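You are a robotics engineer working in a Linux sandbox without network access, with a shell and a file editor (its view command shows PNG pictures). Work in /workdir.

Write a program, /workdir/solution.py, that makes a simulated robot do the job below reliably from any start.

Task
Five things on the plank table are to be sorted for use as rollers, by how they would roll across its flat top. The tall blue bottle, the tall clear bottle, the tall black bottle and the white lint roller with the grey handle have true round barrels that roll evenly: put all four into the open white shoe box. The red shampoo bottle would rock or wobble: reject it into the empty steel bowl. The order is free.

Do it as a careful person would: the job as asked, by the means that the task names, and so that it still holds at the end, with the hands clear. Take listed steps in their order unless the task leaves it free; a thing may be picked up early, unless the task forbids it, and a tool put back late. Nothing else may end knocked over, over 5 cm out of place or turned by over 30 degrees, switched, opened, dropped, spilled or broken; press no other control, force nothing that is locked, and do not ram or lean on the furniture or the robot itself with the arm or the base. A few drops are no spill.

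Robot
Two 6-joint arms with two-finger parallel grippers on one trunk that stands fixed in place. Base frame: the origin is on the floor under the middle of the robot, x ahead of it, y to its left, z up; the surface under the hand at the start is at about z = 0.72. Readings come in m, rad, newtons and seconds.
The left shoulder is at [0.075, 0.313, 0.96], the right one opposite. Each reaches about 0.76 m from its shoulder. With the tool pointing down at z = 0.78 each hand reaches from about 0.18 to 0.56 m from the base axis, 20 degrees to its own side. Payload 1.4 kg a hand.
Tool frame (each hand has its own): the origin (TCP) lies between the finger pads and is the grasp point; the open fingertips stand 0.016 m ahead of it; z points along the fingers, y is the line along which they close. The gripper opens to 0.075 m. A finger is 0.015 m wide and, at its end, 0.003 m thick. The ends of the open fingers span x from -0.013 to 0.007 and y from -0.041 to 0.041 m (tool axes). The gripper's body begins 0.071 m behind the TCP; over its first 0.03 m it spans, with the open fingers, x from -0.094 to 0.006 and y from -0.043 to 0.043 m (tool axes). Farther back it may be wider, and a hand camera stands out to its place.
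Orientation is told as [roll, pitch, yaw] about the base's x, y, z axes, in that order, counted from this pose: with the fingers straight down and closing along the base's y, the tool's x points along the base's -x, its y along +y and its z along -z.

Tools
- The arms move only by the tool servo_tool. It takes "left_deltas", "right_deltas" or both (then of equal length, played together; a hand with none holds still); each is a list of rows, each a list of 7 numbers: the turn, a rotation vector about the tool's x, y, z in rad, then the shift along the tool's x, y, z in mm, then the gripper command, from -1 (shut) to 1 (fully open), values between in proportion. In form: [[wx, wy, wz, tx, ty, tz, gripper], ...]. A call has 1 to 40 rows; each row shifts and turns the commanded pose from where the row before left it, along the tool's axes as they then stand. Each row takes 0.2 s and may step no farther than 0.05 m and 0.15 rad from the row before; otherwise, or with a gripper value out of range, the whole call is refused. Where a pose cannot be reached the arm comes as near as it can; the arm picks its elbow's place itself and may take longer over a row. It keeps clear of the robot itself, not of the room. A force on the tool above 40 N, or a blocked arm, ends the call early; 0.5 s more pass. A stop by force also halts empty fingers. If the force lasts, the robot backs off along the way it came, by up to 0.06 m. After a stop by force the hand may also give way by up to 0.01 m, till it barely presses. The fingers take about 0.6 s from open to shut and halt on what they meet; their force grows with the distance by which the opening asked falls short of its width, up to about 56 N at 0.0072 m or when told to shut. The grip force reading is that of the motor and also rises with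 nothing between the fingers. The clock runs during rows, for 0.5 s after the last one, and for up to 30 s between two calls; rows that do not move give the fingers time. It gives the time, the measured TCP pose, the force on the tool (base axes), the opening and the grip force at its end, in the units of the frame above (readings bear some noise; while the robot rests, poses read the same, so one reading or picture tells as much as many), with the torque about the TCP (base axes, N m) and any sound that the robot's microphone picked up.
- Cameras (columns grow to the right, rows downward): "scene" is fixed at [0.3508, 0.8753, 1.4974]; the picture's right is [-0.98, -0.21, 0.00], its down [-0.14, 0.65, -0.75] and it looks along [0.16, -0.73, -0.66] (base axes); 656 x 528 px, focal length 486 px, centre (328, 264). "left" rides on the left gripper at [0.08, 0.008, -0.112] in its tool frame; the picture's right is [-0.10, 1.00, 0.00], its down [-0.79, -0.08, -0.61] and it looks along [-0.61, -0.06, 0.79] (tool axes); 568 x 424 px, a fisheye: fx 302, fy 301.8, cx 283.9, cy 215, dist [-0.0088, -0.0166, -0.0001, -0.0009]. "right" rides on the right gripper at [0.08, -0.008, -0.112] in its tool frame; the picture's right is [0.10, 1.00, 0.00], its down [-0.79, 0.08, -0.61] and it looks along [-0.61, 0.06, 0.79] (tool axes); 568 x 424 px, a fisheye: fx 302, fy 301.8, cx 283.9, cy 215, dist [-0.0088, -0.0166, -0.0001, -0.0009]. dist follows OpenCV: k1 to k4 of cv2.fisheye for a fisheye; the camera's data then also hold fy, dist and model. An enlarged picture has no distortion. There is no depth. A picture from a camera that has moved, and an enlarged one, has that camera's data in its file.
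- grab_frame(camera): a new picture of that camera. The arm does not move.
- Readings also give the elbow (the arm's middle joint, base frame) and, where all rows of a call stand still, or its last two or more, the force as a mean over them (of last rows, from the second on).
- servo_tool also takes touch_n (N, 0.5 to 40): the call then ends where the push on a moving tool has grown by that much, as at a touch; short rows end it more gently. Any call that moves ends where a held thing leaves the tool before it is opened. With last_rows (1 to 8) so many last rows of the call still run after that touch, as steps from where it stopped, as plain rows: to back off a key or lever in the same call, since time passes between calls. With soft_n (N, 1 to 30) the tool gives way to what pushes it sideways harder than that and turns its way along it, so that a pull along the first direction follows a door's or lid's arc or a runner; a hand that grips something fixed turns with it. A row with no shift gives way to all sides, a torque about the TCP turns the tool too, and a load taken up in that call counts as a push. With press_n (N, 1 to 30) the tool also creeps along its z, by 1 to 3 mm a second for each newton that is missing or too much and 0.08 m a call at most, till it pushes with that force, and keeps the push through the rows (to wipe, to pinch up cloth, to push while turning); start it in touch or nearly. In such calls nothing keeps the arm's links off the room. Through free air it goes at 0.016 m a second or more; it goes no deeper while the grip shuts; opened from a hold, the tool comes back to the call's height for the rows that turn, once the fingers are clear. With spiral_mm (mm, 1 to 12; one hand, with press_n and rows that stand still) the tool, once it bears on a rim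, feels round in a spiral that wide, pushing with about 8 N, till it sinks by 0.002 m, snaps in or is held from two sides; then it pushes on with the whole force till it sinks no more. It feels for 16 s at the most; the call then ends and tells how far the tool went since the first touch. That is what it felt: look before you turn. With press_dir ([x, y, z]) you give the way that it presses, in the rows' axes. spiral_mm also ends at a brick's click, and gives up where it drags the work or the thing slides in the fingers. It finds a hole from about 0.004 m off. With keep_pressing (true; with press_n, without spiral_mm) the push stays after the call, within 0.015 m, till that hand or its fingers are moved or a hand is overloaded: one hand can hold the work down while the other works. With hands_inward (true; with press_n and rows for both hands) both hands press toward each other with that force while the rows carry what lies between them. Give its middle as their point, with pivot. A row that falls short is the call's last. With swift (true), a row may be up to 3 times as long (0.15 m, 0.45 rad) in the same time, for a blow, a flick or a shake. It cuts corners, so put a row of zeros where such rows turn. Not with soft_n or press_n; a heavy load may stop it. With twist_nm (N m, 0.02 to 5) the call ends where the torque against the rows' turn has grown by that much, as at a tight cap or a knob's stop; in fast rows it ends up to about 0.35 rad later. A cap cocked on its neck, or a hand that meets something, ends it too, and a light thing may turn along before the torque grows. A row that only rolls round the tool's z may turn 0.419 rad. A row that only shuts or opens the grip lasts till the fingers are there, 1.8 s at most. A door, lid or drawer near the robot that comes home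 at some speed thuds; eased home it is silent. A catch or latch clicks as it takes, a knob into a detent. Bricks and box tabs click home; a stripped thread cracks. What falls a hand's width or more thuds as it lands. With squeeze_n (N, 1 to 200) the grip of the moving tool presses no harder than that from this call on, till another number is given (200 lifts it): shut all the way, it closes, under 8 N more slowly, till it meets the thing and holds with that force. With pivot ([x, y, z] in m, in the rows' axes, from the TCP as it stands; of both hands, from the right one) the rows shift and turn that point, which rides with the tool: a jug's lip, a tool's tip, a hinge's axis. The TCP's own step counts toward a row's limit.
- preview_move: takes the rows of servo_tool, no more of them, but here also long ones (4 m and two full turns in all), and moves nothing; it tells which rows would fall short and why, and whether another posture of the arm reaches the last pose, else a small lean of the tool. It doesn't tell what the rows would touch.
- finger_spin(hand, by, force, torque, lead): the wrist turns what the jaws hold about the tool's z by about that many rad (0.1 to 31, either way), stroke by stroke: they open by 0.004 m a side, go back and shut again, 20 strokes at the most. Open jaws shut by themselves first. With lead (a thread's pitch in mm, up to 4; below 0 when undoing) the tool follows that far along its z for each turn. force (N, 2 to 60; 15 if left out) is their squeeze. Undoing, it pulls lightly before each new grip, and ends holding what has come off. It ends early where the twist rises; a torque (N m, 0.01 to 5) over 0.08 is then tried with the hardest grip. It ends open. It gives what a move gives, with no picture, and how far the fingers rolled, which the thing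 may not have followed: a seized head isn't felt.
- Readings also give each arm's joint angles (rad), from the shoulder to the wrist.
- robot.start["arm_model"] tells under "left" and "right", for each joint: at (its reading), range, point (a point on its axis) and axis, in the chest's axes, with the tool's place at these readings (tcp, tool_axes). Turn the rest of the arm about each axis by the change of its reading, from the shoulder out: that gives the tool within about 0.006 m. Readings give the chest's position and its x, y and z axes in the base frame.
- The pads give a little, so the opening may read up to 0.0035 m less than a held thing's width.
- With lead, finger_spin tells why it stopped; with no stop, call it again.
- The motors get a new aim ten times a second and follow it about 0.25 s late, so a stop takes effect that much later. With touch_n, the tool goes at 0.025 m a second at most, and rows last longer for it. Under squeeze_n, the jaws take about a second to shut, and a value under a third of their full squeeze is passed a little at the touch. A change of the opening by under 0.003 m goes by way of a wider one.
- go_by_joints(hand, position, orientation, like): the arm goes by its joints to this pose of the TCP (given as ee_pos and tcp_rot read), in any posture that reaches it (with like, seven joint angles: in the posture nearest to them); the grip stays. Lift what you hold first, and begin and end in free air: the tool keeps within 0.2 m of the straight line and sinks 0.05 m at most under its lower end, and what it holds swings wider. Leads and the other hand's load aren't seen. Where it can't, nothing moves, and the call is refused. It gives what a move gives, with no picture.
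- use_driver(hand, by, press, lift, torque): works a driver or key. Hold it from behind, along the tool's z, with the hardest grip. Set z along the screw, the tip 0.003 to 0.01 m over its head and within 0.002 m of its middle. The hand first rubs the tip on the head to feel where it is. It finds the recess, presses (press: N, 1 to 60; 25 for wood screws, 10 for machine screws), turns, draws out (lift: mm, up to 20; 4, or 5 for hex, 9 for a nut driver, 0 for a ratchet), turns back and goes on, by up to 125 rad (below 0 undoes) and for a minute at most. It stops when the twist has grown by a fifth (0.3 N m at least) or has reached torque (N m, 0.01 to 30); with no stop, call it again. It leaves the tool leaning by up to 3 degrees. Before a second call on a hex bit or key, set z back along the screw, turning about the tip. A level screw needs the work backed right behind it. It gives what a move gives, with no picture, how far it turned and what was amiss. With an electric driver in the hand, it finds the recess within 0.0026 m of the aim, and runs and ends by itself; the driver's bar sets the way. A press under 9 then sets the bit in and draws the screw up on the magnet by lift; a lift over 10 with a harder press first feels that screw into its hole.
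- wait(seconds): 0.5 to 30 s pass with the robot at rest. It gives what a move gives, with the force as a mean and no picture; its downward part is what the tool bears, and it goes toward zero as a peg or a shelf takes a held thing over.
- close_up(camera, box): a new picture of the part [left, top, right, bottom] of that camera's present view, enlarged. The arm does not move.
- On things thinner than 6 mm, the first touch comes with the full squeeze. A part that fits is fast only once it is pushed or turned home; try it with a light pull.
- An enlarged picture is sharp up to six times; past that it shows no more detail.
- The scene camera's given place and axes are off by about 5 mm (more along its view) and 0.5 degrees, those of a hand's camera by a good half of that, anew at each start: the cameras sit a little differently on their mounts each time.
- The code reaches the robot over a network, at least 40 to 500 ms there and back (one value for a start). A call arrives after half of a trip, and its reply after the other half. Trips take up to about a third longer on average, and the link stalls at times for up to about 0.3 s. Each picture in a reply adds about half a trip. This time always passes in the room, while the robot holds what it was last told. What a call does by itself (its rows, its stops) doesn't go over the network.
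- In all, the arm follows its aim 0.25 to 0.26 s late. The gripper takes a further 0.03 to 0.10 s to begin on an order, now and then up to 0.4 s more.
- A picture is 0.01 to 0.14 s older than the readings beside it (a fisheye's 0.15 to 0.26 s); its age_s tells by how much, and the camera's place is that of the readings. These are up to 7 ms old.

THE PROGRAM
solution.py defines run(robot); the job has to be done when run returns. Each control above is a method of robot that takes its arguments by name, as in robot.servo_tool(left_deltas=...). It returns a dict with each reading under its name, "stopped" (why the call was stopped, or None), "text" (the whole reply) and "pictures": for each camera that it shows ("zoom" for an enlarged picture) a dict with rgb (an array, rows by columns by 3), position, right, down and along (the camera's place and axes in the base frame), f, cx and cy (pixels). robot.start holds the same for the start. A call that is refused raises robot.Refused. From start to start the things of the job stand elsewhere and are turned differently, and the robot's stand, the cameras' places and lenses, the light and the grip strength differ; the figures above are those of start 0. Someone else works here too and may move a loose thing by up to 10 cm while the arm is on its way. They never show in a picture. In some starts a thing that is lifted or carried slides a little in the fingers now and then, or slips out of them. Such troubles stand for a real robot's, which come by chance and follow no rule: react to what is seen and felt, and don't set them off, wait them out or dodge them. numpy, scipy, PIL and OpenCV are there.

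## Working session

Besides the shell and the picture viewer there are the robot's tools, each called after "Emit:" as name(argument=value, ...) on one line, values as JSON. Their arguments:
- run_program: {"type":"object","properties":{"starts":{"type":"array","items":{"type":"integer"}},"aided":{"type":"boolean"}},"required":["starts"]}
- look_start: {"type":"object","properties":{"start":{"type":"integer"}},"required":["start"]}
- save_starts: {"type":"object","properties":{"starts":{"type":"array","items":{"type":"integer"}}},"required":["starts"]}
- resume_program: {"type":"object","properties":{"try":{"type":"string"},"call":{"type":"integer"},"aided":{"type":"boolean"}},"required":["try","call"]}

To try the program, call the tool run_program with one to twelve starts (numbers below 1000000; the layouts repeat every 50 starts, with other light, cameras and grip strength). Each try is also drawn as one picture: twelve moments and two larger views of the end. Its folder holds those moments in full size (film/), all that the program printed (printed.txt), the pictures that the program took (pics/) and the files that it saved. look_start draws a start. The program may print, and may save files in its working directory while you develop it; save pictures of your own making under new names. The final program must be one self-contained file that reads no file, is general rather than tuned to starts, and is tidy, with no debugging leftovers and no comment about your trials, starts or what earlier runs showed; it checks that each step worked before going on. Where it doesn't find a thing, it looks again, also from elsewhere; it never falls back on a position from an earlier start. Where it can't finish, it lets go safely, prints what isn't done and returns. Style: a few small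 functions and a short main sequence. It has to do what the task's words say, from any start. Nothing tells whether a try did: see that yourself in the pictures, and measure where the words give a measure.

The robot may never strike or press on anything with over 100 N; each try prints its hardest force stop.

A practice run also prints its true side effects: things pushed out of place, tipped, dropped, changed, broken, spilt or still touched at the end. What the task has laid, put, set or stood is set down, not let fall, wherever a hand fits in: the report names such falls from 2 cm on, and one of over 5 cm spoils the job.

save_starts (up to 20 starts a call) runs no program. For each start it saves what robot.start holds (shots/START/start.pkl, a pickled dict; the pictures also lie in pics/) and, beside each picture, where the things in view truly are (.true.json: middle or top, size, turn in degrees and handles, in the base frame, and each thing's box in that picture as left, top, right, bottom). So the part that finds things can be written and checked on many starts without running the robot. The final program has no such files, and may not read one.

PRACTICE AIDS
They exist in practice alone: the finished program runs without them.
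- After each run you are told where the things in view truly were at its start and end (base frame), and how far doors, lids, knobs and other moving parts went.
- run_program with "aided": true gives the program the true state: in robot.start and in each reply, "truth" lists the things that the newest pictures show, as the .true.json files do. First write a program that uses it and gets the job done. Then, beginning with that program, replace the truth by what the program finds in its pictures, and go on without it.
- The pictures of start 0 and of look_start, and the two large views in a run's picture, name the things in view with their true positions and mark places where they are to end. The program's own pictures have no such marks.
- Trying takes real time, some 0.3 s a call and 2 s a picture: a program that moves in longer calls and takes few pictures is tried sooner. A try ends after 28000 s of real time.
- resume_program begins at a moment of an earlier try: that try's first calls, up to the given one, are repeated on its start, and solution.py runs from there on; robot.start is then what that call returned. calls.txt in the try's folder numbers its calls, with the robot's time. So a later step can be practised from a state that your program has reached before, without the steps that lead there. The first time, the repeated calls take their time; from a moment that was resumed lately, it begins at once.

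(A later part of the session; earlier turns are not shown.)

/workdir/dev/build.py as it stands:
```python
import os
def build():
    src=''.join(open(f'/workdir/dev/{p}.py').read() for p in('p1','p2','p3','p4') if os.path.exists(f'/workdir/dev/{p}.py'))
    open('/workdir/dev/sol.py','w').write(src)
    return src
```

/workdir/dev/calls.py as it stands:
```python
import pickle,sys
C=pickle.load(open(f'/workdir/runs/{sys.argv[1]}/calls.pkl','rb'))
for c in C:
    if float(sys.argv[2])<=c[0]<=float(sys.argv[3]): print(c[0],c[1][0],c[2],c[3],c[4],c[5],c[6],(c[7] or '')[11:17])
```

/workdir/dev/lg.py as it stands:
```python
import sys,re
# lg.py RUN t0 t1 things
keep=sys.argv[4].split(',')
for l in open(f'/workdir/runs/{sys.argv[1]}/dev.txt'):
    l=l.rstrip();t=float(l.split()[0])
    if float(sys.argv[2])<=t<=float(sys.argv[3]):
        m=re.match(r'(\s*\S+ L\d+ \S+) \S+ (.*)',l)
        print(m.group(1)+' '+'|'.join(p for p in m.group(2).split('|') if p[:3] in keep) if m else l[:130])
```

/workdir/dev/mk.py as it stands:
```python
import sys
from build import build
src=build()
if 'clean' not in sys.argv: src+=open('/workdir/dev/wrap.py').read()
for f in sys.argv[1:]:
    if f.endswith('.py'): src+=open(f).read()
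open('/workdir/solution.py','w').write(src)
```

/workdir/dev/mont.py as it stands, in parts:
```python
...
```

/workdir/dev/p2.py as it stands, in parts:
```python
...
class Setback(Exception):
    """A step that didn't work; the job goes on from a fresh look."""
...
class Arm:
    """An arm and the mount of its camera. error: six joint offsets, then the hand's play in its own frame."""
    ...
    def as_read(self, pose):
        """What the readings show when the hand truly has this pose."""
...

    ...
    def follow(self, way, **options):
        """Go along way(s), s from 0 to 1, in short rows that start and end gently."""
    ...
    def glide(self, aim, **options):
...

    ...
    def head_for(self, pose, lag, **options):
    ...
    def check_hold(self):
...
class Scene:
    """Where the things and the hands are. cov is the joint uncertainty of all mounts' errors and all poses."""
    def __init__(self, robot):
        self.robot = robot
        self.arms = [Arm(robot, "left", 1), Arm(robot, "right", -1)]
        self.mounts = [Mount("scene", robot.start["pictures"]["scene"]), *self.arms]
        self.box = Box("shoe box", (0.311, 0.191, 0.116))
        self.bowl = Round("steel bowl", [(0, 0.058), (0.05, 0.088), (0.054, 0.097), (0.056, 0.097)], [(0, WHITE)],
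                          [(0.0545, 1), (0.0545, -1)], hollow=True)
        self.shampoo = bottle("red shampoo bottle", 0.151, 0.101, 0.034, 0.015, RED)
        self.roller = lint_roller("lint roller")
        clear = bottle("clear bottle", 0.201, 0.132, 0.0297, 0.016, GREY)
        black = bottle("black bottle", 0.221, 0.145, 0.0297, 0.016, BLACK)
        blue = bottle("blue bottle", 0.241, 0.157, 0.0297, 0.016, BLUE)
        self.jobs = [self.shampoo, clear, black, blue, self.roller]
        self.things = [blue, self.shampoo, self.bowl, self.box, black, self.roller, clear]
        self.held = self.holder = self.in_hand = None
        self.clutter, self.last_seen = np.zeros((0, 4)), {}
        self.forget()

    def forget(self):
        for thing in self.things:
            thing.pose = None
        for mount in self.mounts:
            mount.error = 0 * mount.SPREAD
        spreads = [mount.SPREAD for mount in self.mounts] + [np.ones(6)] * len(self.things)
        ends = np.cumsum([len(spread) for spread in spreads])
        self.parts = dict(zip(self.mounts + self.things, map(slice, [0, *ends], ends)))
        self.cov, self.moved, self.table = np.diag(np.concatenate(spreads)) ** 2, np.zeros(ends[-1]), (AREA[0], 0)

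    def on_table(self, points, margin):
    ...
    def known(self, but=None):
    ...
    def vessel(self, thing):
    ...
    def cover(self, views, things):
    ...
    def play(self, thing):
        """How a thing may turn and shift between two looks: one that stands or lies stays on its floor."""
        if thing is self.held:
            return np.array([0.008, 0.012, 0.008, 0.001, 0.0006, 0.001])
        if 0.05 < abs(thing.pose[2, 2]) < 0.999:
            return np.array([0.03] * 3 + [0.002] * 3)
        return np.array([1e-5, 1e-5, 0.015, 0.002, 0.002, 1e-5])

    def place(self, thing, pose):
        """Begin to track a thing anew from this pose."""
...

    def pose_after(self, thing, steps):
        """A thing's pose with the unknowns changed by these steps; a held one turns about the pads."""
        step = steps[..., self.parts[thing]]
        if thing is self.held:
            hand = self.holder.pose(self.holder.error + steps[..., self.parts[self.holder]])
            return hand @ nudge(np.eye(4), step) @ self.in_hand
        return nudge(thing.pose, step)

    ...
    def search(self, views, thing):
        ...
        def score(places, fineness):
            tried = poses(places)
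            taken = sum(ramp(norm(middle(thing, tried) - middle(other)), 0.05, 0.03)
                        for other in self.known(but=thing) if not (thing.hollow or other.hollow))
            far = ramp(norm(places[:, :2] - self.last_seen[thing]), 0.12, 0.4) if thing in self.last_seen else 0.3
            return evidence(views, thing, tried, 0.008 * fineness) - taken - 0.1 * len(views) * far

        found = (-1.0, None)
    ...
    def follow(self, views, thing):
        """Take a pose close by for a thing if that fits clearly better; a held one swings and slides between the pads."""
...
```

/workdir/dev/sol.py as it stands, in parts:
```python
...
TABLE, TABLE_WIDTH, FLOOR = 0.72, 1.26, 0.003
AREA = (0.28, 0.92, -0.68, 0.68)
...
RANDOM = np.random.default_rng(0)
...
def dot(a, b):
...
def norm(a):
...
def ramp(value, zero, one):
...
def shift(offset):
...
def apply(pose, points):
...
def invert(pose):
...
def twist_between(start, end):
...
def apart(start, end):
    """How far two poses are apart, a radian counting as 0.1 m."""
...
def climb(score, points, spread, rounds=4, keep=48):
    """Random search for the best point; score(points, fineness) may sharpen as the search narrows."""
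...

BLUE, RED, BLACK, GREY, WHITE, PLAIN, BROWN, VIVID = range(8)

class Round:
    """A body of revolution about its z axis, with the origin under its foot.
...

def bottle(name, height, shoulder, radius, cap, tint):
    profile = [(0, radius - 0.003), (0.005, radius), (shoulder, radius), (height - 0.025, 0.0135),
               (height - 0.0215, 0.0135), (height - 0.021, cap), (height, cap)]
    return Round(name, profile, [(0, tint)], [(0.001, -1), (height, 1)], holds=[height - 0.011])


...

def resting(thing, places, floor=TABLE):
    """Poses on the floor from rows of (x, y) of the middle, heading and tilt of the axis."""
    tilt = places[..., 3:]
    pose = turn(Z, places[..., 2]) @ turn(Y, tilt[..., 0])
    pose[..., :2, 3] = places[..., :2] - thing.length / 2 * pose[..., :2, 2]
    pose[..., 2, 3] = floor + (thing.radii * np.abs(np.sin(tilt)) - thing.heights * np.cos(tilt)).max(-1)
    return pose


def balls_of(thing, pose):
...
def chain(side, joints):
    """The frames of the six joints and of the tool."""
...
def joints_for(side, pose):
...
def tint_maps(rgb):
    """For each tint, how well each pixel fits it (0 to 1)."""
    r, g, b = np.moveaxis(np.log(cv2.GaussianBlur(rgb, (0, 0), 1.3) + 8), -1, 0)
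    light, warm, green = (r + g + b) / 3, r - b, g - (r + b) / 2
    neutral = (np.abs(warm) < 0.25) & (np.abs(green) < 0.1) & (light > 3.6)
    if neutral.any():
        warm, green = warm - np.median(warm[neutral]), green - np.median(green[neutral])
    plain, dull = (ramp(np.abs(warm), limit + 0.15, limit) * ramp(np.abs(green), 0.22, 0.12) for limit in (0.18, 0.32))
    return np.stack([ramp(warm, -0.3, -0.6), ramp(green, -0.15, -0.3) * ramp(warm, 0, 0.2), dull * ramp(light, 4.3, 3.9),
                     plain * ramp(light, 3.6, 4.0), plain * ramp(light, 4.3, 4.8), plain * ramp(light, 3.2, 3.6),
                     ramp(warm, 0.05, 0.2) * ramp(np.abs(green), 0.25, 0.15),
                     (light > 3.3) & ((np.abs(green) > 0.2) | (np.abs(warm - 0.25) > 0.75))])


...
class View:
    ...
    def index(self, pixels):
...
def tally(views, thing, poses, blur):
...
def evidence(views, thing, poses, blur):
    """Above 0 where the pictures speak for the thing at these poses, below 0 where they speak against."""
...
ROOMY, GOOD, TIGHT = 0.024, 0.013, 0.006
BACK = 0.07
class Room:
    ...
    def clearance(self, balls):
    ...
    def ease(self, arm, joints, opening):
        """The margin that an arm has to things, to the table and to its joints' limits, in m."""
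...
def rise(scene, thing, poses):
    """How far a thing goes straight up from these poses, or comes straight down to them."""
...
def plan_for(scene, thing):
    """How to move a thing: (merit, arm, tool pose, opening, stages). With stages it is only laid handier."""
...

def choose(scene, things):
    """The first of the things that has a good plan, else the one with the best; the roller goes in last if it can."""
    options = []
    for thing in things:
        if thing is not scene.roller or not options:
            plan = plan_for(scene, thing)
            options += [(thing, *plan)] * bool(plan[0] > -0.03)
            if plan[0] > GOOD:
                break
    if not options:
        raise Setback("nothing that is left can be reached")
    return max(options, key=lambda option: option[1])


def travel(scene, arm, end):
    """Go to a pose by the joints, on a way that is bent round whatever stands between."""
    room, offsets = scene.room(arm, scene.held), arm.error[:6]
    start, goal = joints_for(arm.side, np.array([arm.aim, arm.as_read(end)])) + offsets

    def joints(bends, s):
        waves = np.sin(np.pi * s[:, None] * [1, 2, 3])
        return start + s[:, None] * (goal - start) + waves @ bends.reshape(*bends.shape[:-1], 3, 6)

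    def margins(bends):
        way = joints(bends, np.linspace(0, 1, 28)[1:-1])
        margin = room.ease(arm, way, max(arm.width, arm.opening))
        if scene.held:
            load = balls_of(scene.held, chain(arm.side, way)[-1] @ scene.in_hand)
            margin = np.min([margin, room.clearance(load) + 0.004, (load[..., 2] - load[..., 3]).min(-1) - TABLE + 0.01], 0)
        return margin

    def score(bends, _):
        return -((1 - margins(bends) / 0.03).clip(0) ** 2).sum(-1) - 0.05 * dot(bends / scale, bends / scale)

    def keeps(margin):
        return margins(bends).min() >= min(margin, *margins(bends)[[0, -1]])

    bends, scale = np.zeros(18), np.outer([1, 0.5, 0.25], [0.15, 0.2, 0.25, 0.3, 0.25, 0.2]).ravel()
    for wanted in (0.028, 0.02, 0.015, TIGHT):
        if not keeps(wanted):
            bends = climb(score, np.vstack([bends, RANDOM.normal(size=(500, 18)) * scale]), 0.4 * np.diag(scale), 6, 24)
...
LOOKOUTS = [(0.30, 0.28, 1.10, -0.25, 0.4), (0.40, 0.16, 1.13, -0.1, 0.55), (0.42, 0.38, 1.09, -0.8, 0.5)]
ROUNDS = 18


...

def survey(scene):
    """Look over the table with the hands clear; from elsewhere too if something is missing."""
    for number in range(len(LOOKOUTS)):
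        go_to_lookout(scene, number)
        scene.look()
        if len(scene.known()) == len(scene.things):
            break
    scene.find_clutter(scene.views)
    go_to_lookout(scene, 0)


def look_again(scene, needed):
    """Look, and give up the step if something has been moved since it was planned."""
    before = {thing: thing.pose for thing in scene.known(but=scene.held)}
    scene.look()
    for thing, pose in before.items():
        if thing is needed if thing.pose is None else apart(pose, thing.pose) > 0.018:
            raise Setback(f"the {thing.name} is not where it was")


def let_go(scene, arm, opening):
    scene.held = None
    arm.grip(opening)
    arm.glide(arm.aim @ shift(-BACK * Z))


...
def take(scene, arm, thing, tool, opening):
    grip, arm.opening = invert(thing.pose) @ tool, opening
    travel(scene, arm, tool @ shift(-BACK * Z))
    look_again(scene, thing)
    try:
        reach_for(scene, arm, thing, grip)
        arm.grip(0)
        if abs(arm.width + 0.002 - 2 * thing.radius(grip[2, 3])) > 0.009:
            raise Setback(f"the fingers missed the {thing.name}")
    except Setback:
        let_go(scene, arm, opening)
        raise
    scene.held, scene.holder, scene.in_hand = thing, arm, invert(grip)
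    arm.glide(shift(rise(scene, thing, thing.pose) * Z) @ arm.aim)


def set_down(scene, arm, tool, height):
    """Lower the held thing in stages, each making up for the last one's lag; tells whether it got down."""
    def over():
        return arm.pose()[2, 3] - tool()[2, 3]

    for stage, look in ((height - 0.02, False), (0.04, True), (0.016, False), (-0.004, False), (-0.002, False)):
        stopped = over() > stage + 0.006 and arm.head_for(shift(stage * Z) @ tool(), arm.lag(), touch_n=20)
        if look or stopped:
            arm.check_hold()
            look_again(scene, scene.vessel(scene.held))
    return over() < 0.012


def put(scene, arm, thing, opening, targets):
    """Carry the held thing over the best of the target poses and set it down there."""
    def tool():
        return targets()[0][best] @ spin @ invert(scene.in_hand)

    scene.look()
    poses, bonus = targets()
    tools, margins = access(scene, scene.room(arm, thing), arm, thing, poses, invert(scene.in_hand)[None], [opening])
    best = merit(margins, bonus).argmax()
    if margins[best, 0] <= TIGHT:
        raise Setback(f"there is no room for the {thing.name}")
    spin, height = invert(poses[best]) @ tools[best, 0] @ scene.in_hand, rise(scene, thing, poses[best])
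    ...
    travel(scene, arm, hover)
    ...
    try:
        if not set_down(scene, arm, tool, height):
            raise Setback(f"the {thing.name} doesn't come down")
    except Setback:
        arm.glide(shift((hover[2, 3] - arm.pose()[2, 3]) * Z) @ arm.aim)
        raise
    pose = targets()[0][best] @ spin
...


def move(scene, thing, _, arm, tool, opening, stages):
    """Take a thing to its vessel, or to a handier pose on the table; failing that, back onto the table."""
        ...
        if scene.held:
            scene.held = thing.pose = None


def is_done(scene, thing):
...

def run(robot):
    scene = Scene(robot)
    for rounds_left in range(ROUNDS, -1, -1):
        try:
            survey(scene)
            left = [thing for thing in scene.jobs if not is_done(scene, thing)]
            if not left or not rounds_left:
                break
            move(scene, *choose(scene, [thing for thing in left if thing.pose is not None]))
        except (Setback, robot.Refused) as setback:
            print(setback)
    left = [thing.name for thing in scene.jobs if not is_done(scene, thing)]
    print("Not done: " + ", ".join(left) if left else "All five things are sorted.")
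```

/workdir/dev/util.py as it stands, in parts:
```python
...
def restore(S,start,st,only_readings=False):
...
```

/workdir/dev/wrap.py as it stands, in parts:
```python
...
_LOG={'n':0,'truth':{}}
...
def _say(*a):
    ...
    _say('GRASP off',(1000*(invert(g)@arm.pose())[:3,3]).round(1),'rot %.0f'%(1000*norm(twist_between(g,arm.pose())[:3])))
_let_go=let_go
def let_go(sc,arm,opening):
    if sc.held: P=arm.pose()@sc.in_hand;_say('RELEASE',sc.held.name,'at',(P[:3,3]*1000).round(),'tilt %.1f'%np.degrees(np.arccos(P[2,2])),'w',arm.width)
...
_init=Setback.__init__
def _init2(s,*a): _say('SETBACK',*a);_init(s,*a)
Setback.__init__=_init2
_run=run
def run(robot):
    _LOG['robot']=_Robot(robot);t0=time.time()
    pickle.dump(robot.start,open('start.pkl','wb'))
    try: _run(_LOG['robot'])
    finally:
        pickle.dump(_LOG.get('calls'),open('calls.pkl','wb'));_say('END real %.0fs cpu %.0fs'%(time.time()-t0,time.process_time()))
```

Emit:
resume_program(try="010_start27", call=67)

```text
start 27: the program ran to its end; ended at 182 s after 16 calls; force stops 0; side effects: empty bottle is still touched; empty bottle/cap is still touched; picture: runs/011_start27/film.png
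truly, at the start (base frame, m): lint roller middle [0.501, 0.4, 0.746], turned -83.0 degrees; shoe box middle [0.701, 0.177, 0.778], turned -100.0 degrees; empty black bottle middle [0.517, 0.028, 0.829], turned 171.0 degrees; empty clear bottle middle [0.495, 0.138, 0.819], turned 7.0 degrees; empty blue bottle middle [0.52, 0.229, 0.839], turned 137.0 degrees; red shampoo bottle middle [0.653, -0.054, 0.794], turned 6.0 degrees; bright steel rinse bowl middle [0.589, -0.26, 0.748], turned -178.0 degrees; lid middle [0.517, 0.028, 0.933], turned 171.0 degrees; lid middle [0.495, 0.138, 0.913], turned 7.0 degrees; lid middle [0.52, 0.229, 0.953], turned 137.0 degrees; lid middle [0.653, -0.054, 0.863], turned 6.0 degrees
truly, at the end (base frame, m): lint roller middle [0.501, 0.4, 0.746], turned -83.0 degrees; shoe box middle [0.701, 0.177, 0.778], turned -100.0 degrees; empty black bottle middle [0.517, 0.028, 0.829], turned 171.0 degrees; empty clear bottle middle [0.692, 0.09, 0.823], turned 11.0 degrees; empty blue bottle middle [0.52, 0.229, 0.839], turned 137.0 degrees; red shampoo bottle middle [0.591, -0.26, 0.798], turned -21.0 degrees; bright steel rinse bowl middle [0.589, -0.26, 0.748], turned -178.0 degrees; lid middle [0.69, 0.091, 0.918], turned 11.0 degrees; lid middle [0.517, 0.028, 0.933], turned 171.0 degrees; lid middle [0.52, 0.229, 0.953], turned 137.0 degrees; clothes peg middle [0.801, -0.165, 0.729], turned -175.0 degrees; clothes peg jaw middle [0.805, -0.172, 0.729], turned to -0.0 degrees (shut 0.0, open 15.0); green basket middle [0.802, -0.194, 0.751], turned 93.0 degrees; clothes peg middle [0.804, -0.192, 0.729], turned 178.0 degrees; lid middle [0.591, -0.26, 0.867], turned -21.0 degrees; clothes peg jaw middle [0.808, -0.2, 0.729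], turned to -0.0 degrees (shut 0.0, open 15.0)
truly, parts that move: clothes peg jaw turns from 0 (shut) to 15 (open) degrees: -0 at the start, -0 to -0 on the way, -0 at the end; clothes peg jaw turns from 0 (shut) to 15 (open) degrees: -0 at the start, -0 to -0 on the way, -0 at the end; clothes peg jaw turns from 0 (shut) to 15 (open) degrees: -0 at the start, -0 to -0 on the way, -0 at the end; clothes peg jaw turns from 0 (shut) to 15 (open) degrees: -0 at the start, -0 to -0 on the way, -0 at the end; clothes peg jaw turns from 0 (shut) to 15 (open) degrees: -0 at the start, -0 to -0 on the way, -0 at the end
start 152.7 [669.3  93.3 969.4] [-0.014, -1.159, -0.164] [-0.5, 0.1, 2.6] None
step 154.2 [669.6  93.2 960.2] [-0.014, -1.157, -0.166] [-0.8, 0.4, 1.4] None
step 155.8 [670.3  93.1 953.2] [-0.016, -1.161, -0.164] [-0.4, 0.0, 1.0] None
step 157.3 [670.4  92.9 944.9] [-0.016, -1.159, -0.164] [0.5, 0.3, 1.1] None
step 158.8 [671.2  92.6 937.2] [-0.016, -1.161, -0.164] [0.0, 0.2, 1.2] None
step 160.3 [671.1  92.6 928.9] [-0.016, -1.159, -0.164] [-0.9, 1.1, 0.1] None
step 161.9 [671.2  92.2 921.8] [-0.016, -1.161, -0.164] [0.8, -0.1, 1.8] None
step 163.4 [673.6  91.7 921.1] [-0.028, -1.178, -0.154] [0.8, 0.3, 2.3] None
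step 165.0 [675.9  90.3 920.8] [-0.04, -1.199, -0.141] [-3.0, 1.0, 4.6] None
up 167.5 [669.7  93.6 943.8] [-0.003, -1.131, -0.175] [0.6, 0.8, -3.4] None
down 169.6 [671.4  92.3 940.6] [-0.017, -1.159, -0.162] [0.2, -1.0, 1.5] None
press 173.3 [675.3  90.7 921.1] [-0.037, -1.192, -0.145] [-0.6, 1.0, 3.4] None
: [0.3003, -0.2775, 1.0984]
right_tcp_rot: [0.014, -0.41, 0.222]
right_wrist_force: [0.5, 0.2, -0.6]
right_mean force: [0.51, 0.37, 0.1]
right_moment: [-0.02, -0.03, -0.06]
right_gripper_width: 0.0749
right_grasp_force: 0.0
right_joint angles: [0.066, -0.213, 0.0, 1.536, 1.414, 1.496, -0.143]
right_elbow: [0.024, -0.302, 1.218]
left joints allow a turn about the tool's z of: [2.094, -1.92]
chest position: [-0.0001, 0.0, 0.96]
chest axes: [[1.0, 0.0, 0.0001], [0.0, 1.0, 0.0], [-0.0001, 0.0, 1.0]]
press 177.1 [678.2  89.5 921. ] [-0.051, -1.215, -0.131] [-1.1, 0.4, 4.2] None

rest 178.6 [678.2  89.4 921. ] [-0.053, -1.215, -0.131] [-0.2, 0.8, 3.9] None
open 180.2 [678.9  89.5 923.4] [-0.054, -1.222, -0.127] [1.9, -0.7, 0.6] None
up30 182.3 [673.8  91.1 921.3] [-0.061, -1.232, -0.12] [1.3, -1.3, -1.3] None
```

```bash
cd /workdir/dev; cat > t21.py <<'E'
from util import *
import sol as S,glob,collections
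D=collections.defaultdict(list)
for R in sorted(glob.glob('/workdir/runs/%s*'%sys.argv[1])):
    prev={}
    for f in sorted(glob.glob(R+'/look*.pkl'),key=lambda f:int(f.split('look')[1][:-4]))[:40]:
        d=pickle.load(open(f,'rb'))
        for n,side in(('left',1),('right',-1)):
            m=d['before']['mounts'][n]
            if n in prev and np.allclose(prev[n],m['reading'],atol=1e-3): continue
            prev[n]=m['reading']
            t=S.twist_between(m['aim'],m['reading']);q=S.joints_for(side,m['reading'])-S.joints_for(side,m['aim'])
            D[d['tag']].append(np.r_[t[3:],q]*1000)
for k,v in D.items():
    v=np.array(v);print(k,len(v))
    for p in(5,25,50,75,95): print('   ',p,np.percentile(v,p,axis=0).round().astype(int))
E
python3 t21.py 010
```

```text
survey 61
    5 [ -4  -3  -4 -11 -24 -65 -13 -20 -10]
    25 [ 0  0 -3 -2  0 -5 -6 -5 -2]
    50 [ 1  0 -1  1  5  0  0  0  2]
    75 [ 2  1  0  5 12  8  3  3  6]
    95 [ 6  2  3 14 53 29 40 17 11]
take 36
    5 [ -2  -3  -3 -10 -17 -17  -7  -9 -10]
    25 [ -1  -2   2  -5 -15 -11   5  -4  -4]
    50 [  1   0   4  -2 -11  -6  12   1   2]
    75 [ 1  0  6  2 -5 -1 20 10  7]
    95 [ 3  2  7  6 11 12 45 15 14]
reach_for 41
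    5 [ -6  -2  -5  -5 -20  -4 -17  -9 -10]
    25 [ -4  -1   0  -3 -16   4  -6  -4  -2]
    50 [ -2   1   3   2 -12   9   5   3   4]
    75 [ -1   1   6   4 -10  12  13   6   8]
    95 [ 1  5  8  7 -2 21 24 13 19]
put 74
    5 [-10  -4 -36  -5 -15 -28 -11  -8  -8]
    25 [ -4  -1 -13  -1  -5   0  -3  -5  -5]
    50 [-2  1 -9  1 10 10  3  0  0]
    75 [ 0  2  0  3 19 16 16  4  3]
    95 [ 2  4  4  6 49 31 46 16 12]
set_down 32
    5 [ -7  -1 -22  -4 -23 -33   1  -9 -11]
    25 [ -5   0  -5  -2 -14 -12  19  -4  -5]
    50 [ -2   1   1   0 -10  -6  25  -1  -1]
    75 [-1  2  6  3  2  3 33  5  3]
    95 [ 2  3 12  5 31 21 53 15  7]
```

```bash
cd /workdir/dev; python3 lg.py 010_start11 90 520 sho,cle | cut -c1-130; python3 calls.py 010_start11 215 420 | cut -c1-100 | head -60
```

```text
 94.0 L08 take sho -5,-2,0 1.3/83|cle -7,-1,1 1.5/80
102.1 L09 reach_ sho -4,-1,0 1.4/77|cle -6,-1,1 1.5/80
107.5 L10 reach_ sho -4,-1,0 1.4/75|cle -5,-1,1 1.5/81
107.5 GRASP off [-1.2 -0.7 -3. ] rot 8
112.3 L11 put sho -4,-1,0 1.3/84|cle -4,-1,1 1.5/69
123.4 L12 put sho -4,-1,0 1.1/81|cle -2,-2,2 1.6/58
134.5 L13 set_do sho -4,-1,0 1.3/79|cle -3,-2,16 1.4/48
144.5 SETBACK the clear bottle doesn't come down
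146.8 L14 put sho -4,-1,0 1.2/80|cle -3,-1,17 1.7/44
150.8 L15 put sho -4,-1,0 1.1/81|cle -4,0,13 1.6/52
161.2 L16 set_do sho -4,-1,0 1.3/79|cle -4,-3,18 1.4/55
171.5 SETBACK the clear bottle doesn't come down
173.8 L17 put sho -4,-1,0 1.3/79|cle -3,0,19 1.5/51
178.1 L18 put sho -4,-1,0 1.1/80|cle -2,-2,11 1.6/55
188.9 L19 set_do sho -4,-1,0 1.3/78|cle -4,-3,17 1.4/50
199.0 SETBACK the clear bottle doesn't come down
201.2 L20 put sho -4,-1,0 1.3/80|cle -3,-1,16 1.5/49
205.3 L21 put sho -4,-1,0 1.2/78|cle -3,-1,15 1.6/43
213.3 L22 set_do sho -4,-1,0 1.3/80|cle -4,-1,14 1.3/49
222.8 SETBACK the clear bottle doesn't come down
225.1 L23 put sho -4,-1,0 1.2/78|cle -2,-3,17 1.7/47
236.3 L24 put sho -5,-1,0 1.3/85|cle 0,-1,12 1.5/42
236.3 L25 set_do sho -5,-1,0 1.3/85|cle 0,-2,12 1.5/43
247.2 RELEASE clear bottle at [521.  84. 730.] tilt 2.5 w 0.0306
256.9 L26 survey sho -5,-1,0 1.6/80|cle -6,-1,1 1.9/76
256.9 MOVE clear bottle right merit 19 h 0.187 gamma 10
267.1 L27 take sho -5,-1,0 1.3/81|cle -6,0,1 1.6/81
275.2 L28 reach_ sho -4,-1,0 1.3/78|cle -6,0,1 1.5/80
280.6 L29 reach_ sho -4,-1,0 1.3/76|cle -6,-1,1 1.5/79
280.6 GRASP off [0.  0.4 0.9] rot 10
285.8 L30 put sho -4,-1,0 1.3/83|cle -5,-1,1 1.5/68
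303.2 L31 put sho -10,-1,0 1.1/79|cle -3,-1,-6 1.5/55
311.7 L32 set_do sho -6,-1,0 1.3/77|cle -5,-2,-2 1.3/57
318.9 RELEASE clear bottle at [681. -11. 720.] tilt 0.4 w 0.0304
328.0 L33 survey sho -5,-1,0 1.6/77|cle -6,-1,0 1.0/72
328.0 MOVE black bottle left merit 20 h 0.207 gamma 25
336.1 L34 take sho -6,0,0 1.3/79|cle -6,0,0 1.3/70
336.1 SETBACK the clear bottle is not where it was
349.4 L35 survey sho -6,0,0 1.7/78|cle -6,0,0 1.0/75
349.4 MOVE black bottle left merit 20 h 0.207 gamma 25
357.5 L36 take sho -6,0,0 1.3/81|cle -6,0,0 1.3/66
371.2 L37 reach_ sho -7,0,0 1.2/82|cle -7,0,0 1.3/71
371.2 GRASP off [-3.3 -0.1  0.8] rot 3
380.2 L38 put sho -7,0,0 1.2/80|cle -6,0,0 1.3/65
391.9 L39 put sho -7,0,0 1.2/80|cle -7,0,0 0.7/75
406.7 L40 set_do sho -8,0,0 1.3/82|cle -7,0,0 0.9/75
406.7 SETBACK the shoe box is not where it was
414.1 REACH left hand out of reach, approached as far as the arm can: row 4 (row 4: the arm is stretched; short by 0.021 m and 0.0
414.1 L41 put sho -8,0,0 1.0/82|cle -11,0,0 0.7/70
414.1 SETBACK there is no room for the black bottle
414.1 L42 put sho -8,0,0 1.0/81|cle -9,0,0 0.7/70
414.1 SETBACK there is no room for the black bottle
414.1 L43 put sho -8,0,0 1.0/82|cle -8,0,0 0.7/68
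414.1 SETBACK there is no room for the black bottle
414.1 L44 put sho -8,0,0 1.0/82|cle -8,0,0 0.7/68
428.1 L45 put sho -8,1,0 1.2/72|cle -6,0,2 1.5/66
428.1 SETBACK the blue bottle is not where it was
428.1 L46 put sho 26,5,-28 1.4/23|cle -4,37,-22 0.8/66
428.1 SETBACK there is no room for the black bottle
428.1 L47 put sho ---|cle -4,37,-23 1.5/40
428.1 SETBACK there is no room for the black bottle
476.5 RELEASE black bottle at [563.  75. 656.] tilt 21.4 w 0.0302
484.1 L48 survey sho ---|cle ---
500.8 L49 survey sho ---|cle ---
218.4 r 11 20 [0.6698, 0.0016, 0.9262] 0.0306 [-3.2, -0.8, 1.7] 
221.0 r 10 20 [0.6741, 0.0025, 0.9167] 0.0306 [-4.5, -1.1, 3.3] 
222.8 r 6 20 [0.6741, 0.0026, 0.9156] 0.0306 [-5.6, -2.5, 5.4] 
225.1 r 9 None [0.6749, 0.0025, 1.0034] 0.0306 [7.5, 2.4, -2.0] 
236.3 r 38 None [0.5125, 0.0863, 0.9428] 0.0306 [-0.5, -0.6, 2.0] 
243.5 r 9 20 [0.5128, 0.0866, 0.9187] 0.0306 [0.1, -0.4, 1.2] 
245.6 r 8 20 [0.5152, 0.0881, 0.9125] 0.0306 [-2.3, -2.5, 3.8] 
247.2 r 5 20 [0.5164, 0.0883, 0.9112] 0.0306 [-3.7, -3.1, 5.8] 
248.3 r 2 None [0.5134, 0.0898, 0.8955] 0.0656 [0.1, -0.2, 3.0] 
249.9 r 5 None [0.4452, 0.0867, 0.8887] 0.0656 [3.8, 2.7, -4.6] 
256.9 r 30 None [0.3134, -0.2718, 1.1016] 0.0746 [3.3, 1.0, 2.2] 
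267.1 r 32 None [0.4359, 0.0856, 0.9117] 0.0656 [-0.5, -0.3, 2.4] 
270.9 r 4 None [0.4356, 0.0864, 0.9119] 0.0656 [0.3, 0.0, 1.1] 
272.3 r 4 None [0.4607, 0.085, 0.902] 0.0656 [-3.7, -4.3, 1.9] 
273.6 r 4 None [0.4417, 0.0899, 0.9137] 0.0656 [2.7, 1.0, -2.4] 
275.2 r 5 None [0.5066, 0.0892, 0.9115] 0.0656 [-3.0, -4.2, 1.1] 
279.1 r 5 None [0.4452, 0.0861, 0.9144] 0.0656 [2.6, 3.3, -1.2] 
280.6 r 5 None [0.5105, 0.0861, 0.9104] 0.0656 [-5.7, -6.7, 1.6] 
284.4 r 2 None [0.511, 0.087, 0.9102] 0.0304 [-1.7, -1.6, 1.6] 
285.8 r 4 None [0.5131, 0.0877, 0.9511] 0.0304 [0.2, -0.2, -3.3] 
297.5 r 40 None [0.6712, 0.0065, 1.2164] 0.0304 [-9.7, -4.3, -3.9] 
303.2 r 26 None [0.6764, -0.0058, 1.0433] 0.0304 [-5.7, -1.1, -1.5] 
311.7 r 27 20 [0.6725, -0.0139, 0.9617] 0.0304 [0.0, 0.6, 0.2] 
316.8 r 11 20 [0.678, -0.0129, 0.9329] 0.0304 [-5.8, -1.5, 2.0] 
318.9 r 7 20 [0.6817, -0.0123, 0.9153] 0.0304 [0.3, 0.7, -0.1] 
320.1 r 2 None [0.6816, -0.0123, 0.9149] 0.0664 [-5.8, -1.9, 0.5] 
321.6 r 5 None [0.6372, -0.0666, 0.9117] 0.0664 [7.6, 2.1, -2.6] 
328.0 r 28 None [0.3132, -0.2735, 1.1017] 0.075 [2.5, 0.7, 0.6] 
336.1 l 20 None [0.4477, 0.0289, 0.9811] 0.0659 [-1.2, 1.2, 2.2] 
349.4 l 22 None [0.305, 0.2788, 1.1076] 0.075 [-0.1, -0.2, -2.3] 
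357.5 l 21 None [0.4449, 0.0259, 0.9823] 0.0659 [0.0, -0.1, 2.3] 
366.9 l 4 None [0.4427, 0.0254, 0.9789] 0.0659 [2.1, -0.9, 0.7] 
368.3 l 4 None [0.4582, 0.0115, 0.9637] 0.0659 [-2.8, 3.5, -0.1] 
369.6 l 4 None [0.4466, 0.0199, 0.9726] 0.0659 [3.2, -2.7, -1.4] 
371.2 l 5 None [0.493, -0.016, 0.9479] 0.0659 [-4.1, 2.1, 0.3] 
378.7 l 2 None [0.4937, -0.0166, 0.9489] 0.0302 [-2.7, 2.1, 0.2] 
380.2 l 5 None [0.4951, -0.0172, 0.9927] 0.0302 [-0.8, -0.1, -2.8] 
391.9 l 23 None [0.6199, 0.0481, 1.1118] 0.0302 [-6.4, 2.6, -4.6] 
401.2 l 14 20 [0.6282, 0.053, 1.0629] 0.0302 [2.7, -1.4, 0.1] 
406.7 l 25 20 [0.6466, 0.0489, 1.0137] 0.0304 [-1.3, -0.2, 1.2] 
414.1 l 6 None [0.6387, 0.0518, 1.0607] 0.0304 [-4.2, 2.2, -1.9] 
```

```bash
cd /workdir/dev; python3 - <<'E'
s=open('p1.py').read()
s=s.replace("BLUE, RED, BLACK, GREY, WHITE, PLAIN, BROWN, VIVID = range(8)","BLUE, RED, DUSKY, BLACK, GREY, WHITE, PLAIN, BROWN, VIVID = range(9)")
s=s.replace("def bottle(name, height, shoulder, radius, cap, tint):","def bottle(name, height, shoulder, radius, cap, *tints):")
s=s.replace("return Round(name, profile, [(0, tint)], [(0.001, -1), (height, 1)]","return Round(name, profile, [(0, tints[0]), (0.06, tints[-1])], [(0.001, -1), (height, 1)]")
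s=s.replace('''    return np.stack([ramp(warm, -0.3, -0.6), ramp(green, -0.15, -0.3) * ramp(warm, 0, 0.2), dull * ramp(light, 4.3, 3.9),
''','''    red = ramp(green, -0.15, -0.3) * ramp(warm, 0, 0.2)
    dusky = np.maximum(red, 0.75 * ramp(green, 0.03, -0.03) * ramp(warm, -0.3, -0.15) * ramp(light, 5.2, 4.9))
    return np.stack([ramp(warm, -0.3, -0.6), red, dusky, dull * ramp(light, 4.3, 3.9),
''')
s=s.replace('''def resting(''','''def ends(thing):
    return apply(thing.pose, np.array([0 * Z, thing.length * Z]))


def resting(''')
open('p1.py','w').write(s)

s=open('p2.py').read()
s=s.replace("0.034, 0.015, RED)","0.034, 0.015, DUSKY, RED)")
s=s.replace('''        ends = np.cumsum([len(spread) for spread in spreads])
        self.parts = dict(zip(self.mounts + self.things, map(slice, [0, *ends], ends)))
        self.cov, self.moved, self.table = np.diag(np.concatenate(spreads)) ** 2, np.zeros(ends[-1]), (AREA[0], 0)
''','''        stops = np.cumsum([len(spread) for spread in spreads])
        self.parts = dict(zip(self.mounts + self.things, map(slice, [0, *stops], stops)))
        self.cov, self.moved, self.table = np.diag(np.concatenate(spreads)) ** 2, np.zeros(stops[-1]), (AREA[0], 0)
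''')
s=s.replace('''        return np.array([1e-5, 1e-5, 0.015, 0.002, 0.002, 1e-5])
''','''        return np.array([1e-5, 1e-5, 0.015 if thing is self.box or thing.pose[2, 2] < 0.5 else 1e-5, 0.002, 0.002, 1e-5])
''')
s=s.replace('''            return evidence(views, thing, tried, 0.008 * fineness) - taken - 0.1 * len(views) * far
''','''            leaning = np.abs(np.sin(2 * places[:, 3])) > 0.01
            return evidence(views, thing, tried, 0.008 * fineness) - taken - len(views) * (0.1 * far + 0.06 * leaning)
''')
s=s.replace('''    def pose_after(self''','''    def hold(self, arm, thing):
        self.holder, self.held = arm, thing
        self.place(thing, thing.pose)

    def pose_after(self''')
open('p2.py','w').write(s)

s=open('p3.py').read()
a=s.index('def choose');
s=s[:a]+'''def choose(scene, things):
    """The first of the things that has a good plan, else the one with the best; the roller goes in last if it can."""
    options = []
    for thing in things:
        if thing.pose is not None and scene.vessel(thing).pose is not None and (thing is not scene.roller or not options):
            plan = plan_for(scene, thing)
            options += [(thing, *plan)] * bool(plan[0] > -0.03)
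            if plan[0] > GOOD:
                break
    return max(options, key=lambda option: option[1], default=None)


def travel(scene, arm, end):
    """Go to a pose by the joints, on a way that is bent round whatever stands between."""
    room, offsets, shares = scene.room(arm, scene.held), arm.error[:6], np.linspace(0, 1, 28)
    aim, start, goal = joints_for(arm.side, np.array([arm.aim, arm.reading, arm.as_read(end)])) + offsets

    def joints(bends, s, first):
        waves = np.sin(np.pi * s[:, None] * [1, 2, 3])
        return first + s[:, None] * (goal - first) + waves @ bends.reshape(*bends.shape[:-1], 3, 6)

    def margins(bends):
        way = joints(bends, shares, start)
        margin = room.ease(arm, way, max(arm.width, arm.opening))
        if scene.held:
            load = balls_of(scene.held, chain(arm.side, way)[-1] @ scene.in_hand)
            margin = np.min([margin, room.clearance(load), (load[..., 2] - load[..., 3]).min(-1) - TABLE + 0.01], 0)
        return margin

    def score(bends, _):
        return -((1 - margins(bends) / 0.04).clip(0) ** 3).sum(-1) - 0.04 * dot(bends / scale, bends / scale)

    def keeps(margin):
        """Whether the way keeps this margin, but for the stretches where it leaves or enters a tighter spot."""
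        now, gain = margins(bends), 0.4 * margin * apart(arm.pose(), end) / 0.1
        return (now + 0.003 >= np.minimum(np.minimum(now[0] + gain * shares, now[-1] + gain * shares[::-1]), margin)).all()

    bends, scale = np.zeros(18), np.outer([1, 0.5, 0.25], [0.15, 0.2, 0.25, 0.3, 0.25, 0.2]).ravel()
    for wanted in (0.032, 0.026, 0.02, 0.015, 0.01):
        if not keeps(wanted):
            bends = climb(score, np.vstack([bends, RANDOM.normal(size=(500, 18)) * scale]), 0.4 * np.diag(scale), 6, 24)
    if margins(bends).min() < min(0.003, margins(bends)[[0, -1]].min() - 0.003):
        raise Setback(f"the {arm.name} arm finds no free way")
    arm.follow(lambda s: chain(arm.side, joints(bends, s, aim) - offsets)[-1])
'''
open('p3.py','w').write(s)

s=open('p4.py').read()
s=s.replace('''    before = {thing: thing.pose for thing in scene.known(but=scene.held)}
    scene.look()
    for thing, pose in before.items():
        if thing is needed if thing.pose is None else apart(pose, thing.pose) > 0.018:
''','''    before = {thing: ends(thing) for thing in scene.known(but=scene.held)}
    scene.look()
    for thing, points in before.items():
        if thing is needed if thing.pose is None else norm(ends(thing) - points).max() > 0.018:
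''')
s=s.replace("arm.glide(arm.aim @ shift(-BACK * Z))","arm.glide(shift(SLACK * Z) @ arm.aim @ shift(-BACK * Z))")
s=s.replace("ROUNDS = 18","ROUNDS = 18\nSLACK = 0.018  # so much of a command the joints' friction swallows when the arm turns back")
s=s.replace('''    scene.held, scene.holder, scene.in_hand = thing, arm, invert(grip)
    arm.glide(shift(rise(scene, thing, thing.pose) * Z) @ arm.aim)
''','''    scene.hold(arm, thing)
    arm.glide(shift((rise(scene, thing, thing.pose) + SLACK) * Z) @ arm.aim)
''')
a=s.index('def set_down');b=s.index('def put')
s=s[:a]+'''def set_down(scene, arm, tool, height):
    """Lower the held thing in stages, each making up for the last one's lag, then in short steps till it bears."""
    def over():
        return arm.pose()[2, 3] - tool()[2, 3]

    for stage, look in ((height - 0.02, False), (0.045, True), (0.016, False)):
        if over() > stage + 0.004 and arm.head_for(shift(stage * Z) @ tool(), arm.lag(), touch_n=20):
            raise Setback(f"the {scene.held.name} has met something")
        if look:
            look_again(scene, scene.vessel(scene.held))
    lag = arm.lag()
    while over() > -0.02 and (arm.lag() - lag)[5] < 0.016:
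        before = over()
        arm.glide(shift(-0.006 * Z) @ arm.aim)
        arm.check_hold()
        if before - over() < 0.0025 and over() < 0.014:
            return
    raise Setback(f"the {scene.held.name} doesn't come to rest")


'''+s[b:]
s=s.replace('''        if not set_down(scene, arm, tool, height):
            raise Setback(f"the {thing.name} doesn't come down")
    except Setback:
        arm.glide(shift((hover[2, 3] - arm.pose()[2, 3]) * Z) @ arm.aim)
''','''        set_down(scene, arm, tool, height)
    except Setback:
        arm.glide(shift((hover[2, 3] - arm.pose()[2, 3] + SLACK) * Z) @ arm.aim)
''')
s=s.replace('''            scene.held = thing.pose = None
''','''            scene.held = thing.pose = None
            scene.look()
''')
a=s.index('def run')
s=s[:a]+'''def run(robot):
    scene, idle = Scene(robot), 0
    for rounds_left in range(ROUNDS, -1, -1):
        try:
            survey(scene, idle)
            left = [thing for thing in scene.jobs if not is_done(scene, thing)]
            if not left or not rounds_left or idle == len(LOOKOUTS):
                break
            plan = choose(scene, left)
            idle = 0 if plan else idle + 1
            if plan:
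                move(scene, *plan)
        except (Setback, robot.Refused) as setback:
            print(setback)
    left = [thing.name for thing in scene.jobs if not is_done(scene, thing)]
    print("Not done: " + ", ".join(left) if left else "All five things are sorted.")
'''
s=s.replace('''def survey(scene):
    """Look over the table with the hands clear; from elsewhere too if something is missing."""
    for number in range(len(LOOKOUTS)):
''','''def survey(scene, first):
    """Look over the table with the hands clear, from this lookout; from the others too if something is missing."""
    for number in np.roll(range(len(LOOKOUTS)), -first):
''')
open('p4.py','w').write(s)

s=open('wrap.py').read()
s=s.replace("def _init2(s,*a): _say('SETBACK',*a);_init(s,*a)","""def _init2(s,*a):
    _say('SETBACK',*a);_init(s,*a);_LOG['sb']=_LOG.get('sb',0)+1
    if _LOG['sb']>9: raise _Abort()
class _Abort(BaseException): pass""")
s=s.replace("    try: _run(_LOG['robot'])\n","    try: _run(_LOG['robot'])\n    except _Abort: print('DEV ABORT')\n")
s=s.replace("_let_go=let_go\n","""_follow=Arm.follow
def _follow2(arm,way,**k):
    f=sys._getframe(1)
    if f.f_code.co_name=='travel':
        m=f.f_locals['margins'](f.f_locals['bends'])*1000
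        if m[3:-3].min()<20: _say('TRAVEL',f.f_back.f_code.co_name,arm.name[0],' '.join('%d'%x for x in m[[0,2,4,7,10,13,16,19,22,25,27]]),'min %d'%m.min())
    return _follow(arm,way,**k)
Arm.follow=_follow2
_let_go=let_go
""")
open('wrap.py','w').write(s)
E
python3 mk.py; cat t16.py | head -30; python3 - <<'E'
import sys;sys.path.insert(0,'/workdir/dev')
from util import *
import sol as S
for run,n in (('010_start8',11),('010_start27',12),('010_start0',26),('010_start25',12),('010_start2',12),('010_start11',12)):
    R='/workdir/runs/'+run;start=pickle.load(open(R+'/start.pkl','rb'));d=pickle.load(open(R+'/look%02d.pkl'%n,'rb'));sc=restore(S,start,d['after'])
    vs=[S.View(d['pics'][m.name],m) for m in sc.mounts];sc.cover(vs,[sc.shampoo])
    print(run,[S.tally([v],sc.shampoo,sc.shampoo.pose,.004).round(2) for v in vs])
E
```

```text
from util import *
from build import build;build()
import sol as S
k,n=int(sys.argv[1]),int(sys.argv[2])
for s,start,data,T in surveys()[k::n]:
    if len(sys.argv)>4 and s not in eval(sys.argv[4]): continue
    for i,order in eval(sys.argv[3]):
        if i>=len(data): continue
        d=data[i];sc=restore(S,start,d['before'],True)
        V=[S.View(d['pics'][m.name],m) for m in sc.mounts]
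        t0=time.time();sc.take_in([V[int(j)] for j in order])
        pv=[sum((v.match(t,S.invert(v.camera())@t.pose,.003) for t in sc.known()),np.full(2,1e-6)) for v in V]
        E=np.array([(S.middle(t)-T[NAMES.get(t.name,t.name)]['centre'])[:2] for t in sc.known()])*1000
        bad=len(E)<7 or np.abs(E-np.median(E,0)).max()>9
        print('%2d'%s,i,order,'%2ds'%(time.time()-t0),'BAD '+report(S,sc,T) if bad else 'ok %s %d'%(np.median(E,0).round(),np.abs(E-np.median(E,0)).max()),np.round(sc.table-np.array(T['shoe box']['centre'][:2]),2),' '.join('%d'%(100*m/sh) for sh,m in pv),flush=True)
010_start8 [array([0.69, 0.53]), array([0., 0.]), array([1.  , 0.68])]
010_start27 [array([0.82, 0.64]), array([0., 0.]), array([1.  , 0.64])]
010_start0 [array([0., 0.]), array([0.78, 0.53]), array([0.67, 0.46])]
010_start25 [array([0.69, 0.53]), array([0.76, 0.55]), array([0., 0.])]
010_start2 [array([0.69, 0.43]), array([0., 0.]), array([0.8 , 0.63])]
010_start11 [array([0.69, 0.57]), array([0.78, 0.6 ]), array([0., 0.])]
```

```bash
cd /workdir/dev; cat t9.py; export OMP_NUM_THREADS=1; (timeout 560 python3 t16.py 0 2 "[(0,'012')]" > o1.txt 2>&1 & timeout 560 python3 t16.py 1 2 "[(0,'012')]" > o2.txt 2>&1; wait); cat o1.txt o2.txt | cut -c1-170
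```

```text
from util import *
from build import build;build()
import sol as S
def park(side): return S.shift([.3,.28*side,1.1])@S.turn(S.Z,-.25*side)@S.turn(S.Y,np.pi-.4)
def setup(s):
    d=pickle.load(open(f'/workdir/shots/{s}/start.pkl','rb'));T=truth_of(s)
    sc=S.Scene(Fake(d))
    for a in sc.arms: a.reading=park(a.side)
    for t in sc.things: t.pose=true_pose(S,t,T[NAMES.get(t.name,t.name)])
    b=sc.box.pose[:3,3];sc.table=(b[0]-.26,b[1]-.045)
    sc.clutter=np.array([[b[0]+.043,b[1]+.42,z,.045] for z in(.76,.8,.84)]+[[b[0]+.09+dx,b[1]-.35+dy,.76,.025] for dx in np.arange(-.04,.05,.02) for dy in np.arange(-.07,.08,.02)])
    return sc
def do(sc,t,m,arm,tool,op,st):
    grip=S.invert(t.pose)@tool
    goals,bonus=S.goals_for(sc,t) if st is None else st
    tools,mm=S.access(sc,sc.room(arm,t),arm,t,goals,grip[None],[op])
    k=S.merit(mm,bonus).argmax();t.pose=goals[k]
    g=np.degrees(np.arctan2(-grip[2,2],-grip[2,0]))%360
    return '%s %s g%d %2d/%2d%s'%(t.name[:3],arm.name[0],round(g if g<300 else g-360),m*1000,mm[k,0]*1000,'' if st is None else ' T%d'%t.pose[2,2].round())
def play(sc):
    out=[]
    for k in range(10):
        left=[t for t in sc.jobs if not S.is_done(sc,t)]
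        if not left: break
        try: out.append(do(sc,*S.choose(sc,left)))
        except S.Setback as e: out.append('FAIL');break
    return ' | '.join(out)
if __name__=='__main__':
  for s in eval(sys.argv[1]):
    t0=time.time();o=play(setup(s))
    print('%2d %2ds'%(s,time.time()-t0),o,flush=True)
 1 0 012 24s ok [ 3. -3.] 1 [-0.25 -0.03] 79 86 85
15 0 012 53s ok [-2. -2.] 1 [-0.26 -0.05] 78 88 80
19 0 012 46s ok [-3.  0.] 0 [-0.27 -0.05] 79 87 85
22 0 012 21s ok [-2. -3.] 1 [-0.26 -0.05] 87 87 87
24 0 012 20s ok [-2. -3.] 3 [-0.27 -0.05] 84 87 85
12 0 012 21s ok [ 3. -3.] 1 [-0.26 -0.05] 79 87 86
17 0 012 21s ok [0. 1.] 2 [-0.26 -0.04] 71 90 87
20 0 012 29s ok [-1. -3.] 2 [-0.28 -0.05] 80 86 85
 5 0 012 19s ok [-4. -3.] 1 [-0.27 -0.05] 88 87 85
 6 0 012 22s ok [ 2. -3.] 4 [-0.26 -0.04] 88 90 83
 8 0 012 23s ok [-3. -0.] 2 [-0.28 -0.04] 83 86 82
10 0 012 26s ok [ 2. -0.] 1 [-0.27 -0.05] 84 87 82
 4 0 012 19s ok [-5. -2.] 2 [-0.26 -0.05] 78 88 86
27 0 012 28s ok [ 1. -4.] 0 [-0.26 -0.07] 83 90 84
11 0 012 21s ok [-4. -2.] 1 [-0.26 -0.05] 80 88 85
16 0 012 33s ok [ 4. -2.] 2 [-0.26 -0.05] 76 82 85
21 0 012 20s ok [-2. -4.] 1 [-0.26 -0.05] 85 87 83
23 0 012 23s ok [1. 1.] 1 [-0.27 -0.04] 87 88 86
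25 0 012 21s ok [-1.  1.] 2 [-0.28 -0.04] 79 88 84
14 0 012 22s ok [-2.  4.] 4 [-0.26 -0.04] 82 90 82
18 0 012 20s ok [-2. -3.] 1 [-0.27 -0.05] 77 86 87
 3 0 012 20s ok [-4. -1.] 2 [-0.27 -0.04] 90 86 82
50 0 012 18s ok [ 0. -2.] 3 [-0.27 -0.1 ] 79 88 89
 7 0 012 23s ok [-1.  2.] 0 [-0.26 -0.04] 86 87 82
 9 0 012 18s ok [ 3. -2.] 1 [-0.26 -0.05] 83 88 80
 2 0 012 19s ok [0. 1.] 2 [-0.27 -0.04] 82 88 87
 0 0 012 20s ok [-3. -2.] 3 [-0.26 -0.1 ] 88 87 89
```

```bash
cd /workdir/dev; python3 mk.py
```

```text
(no output)
```

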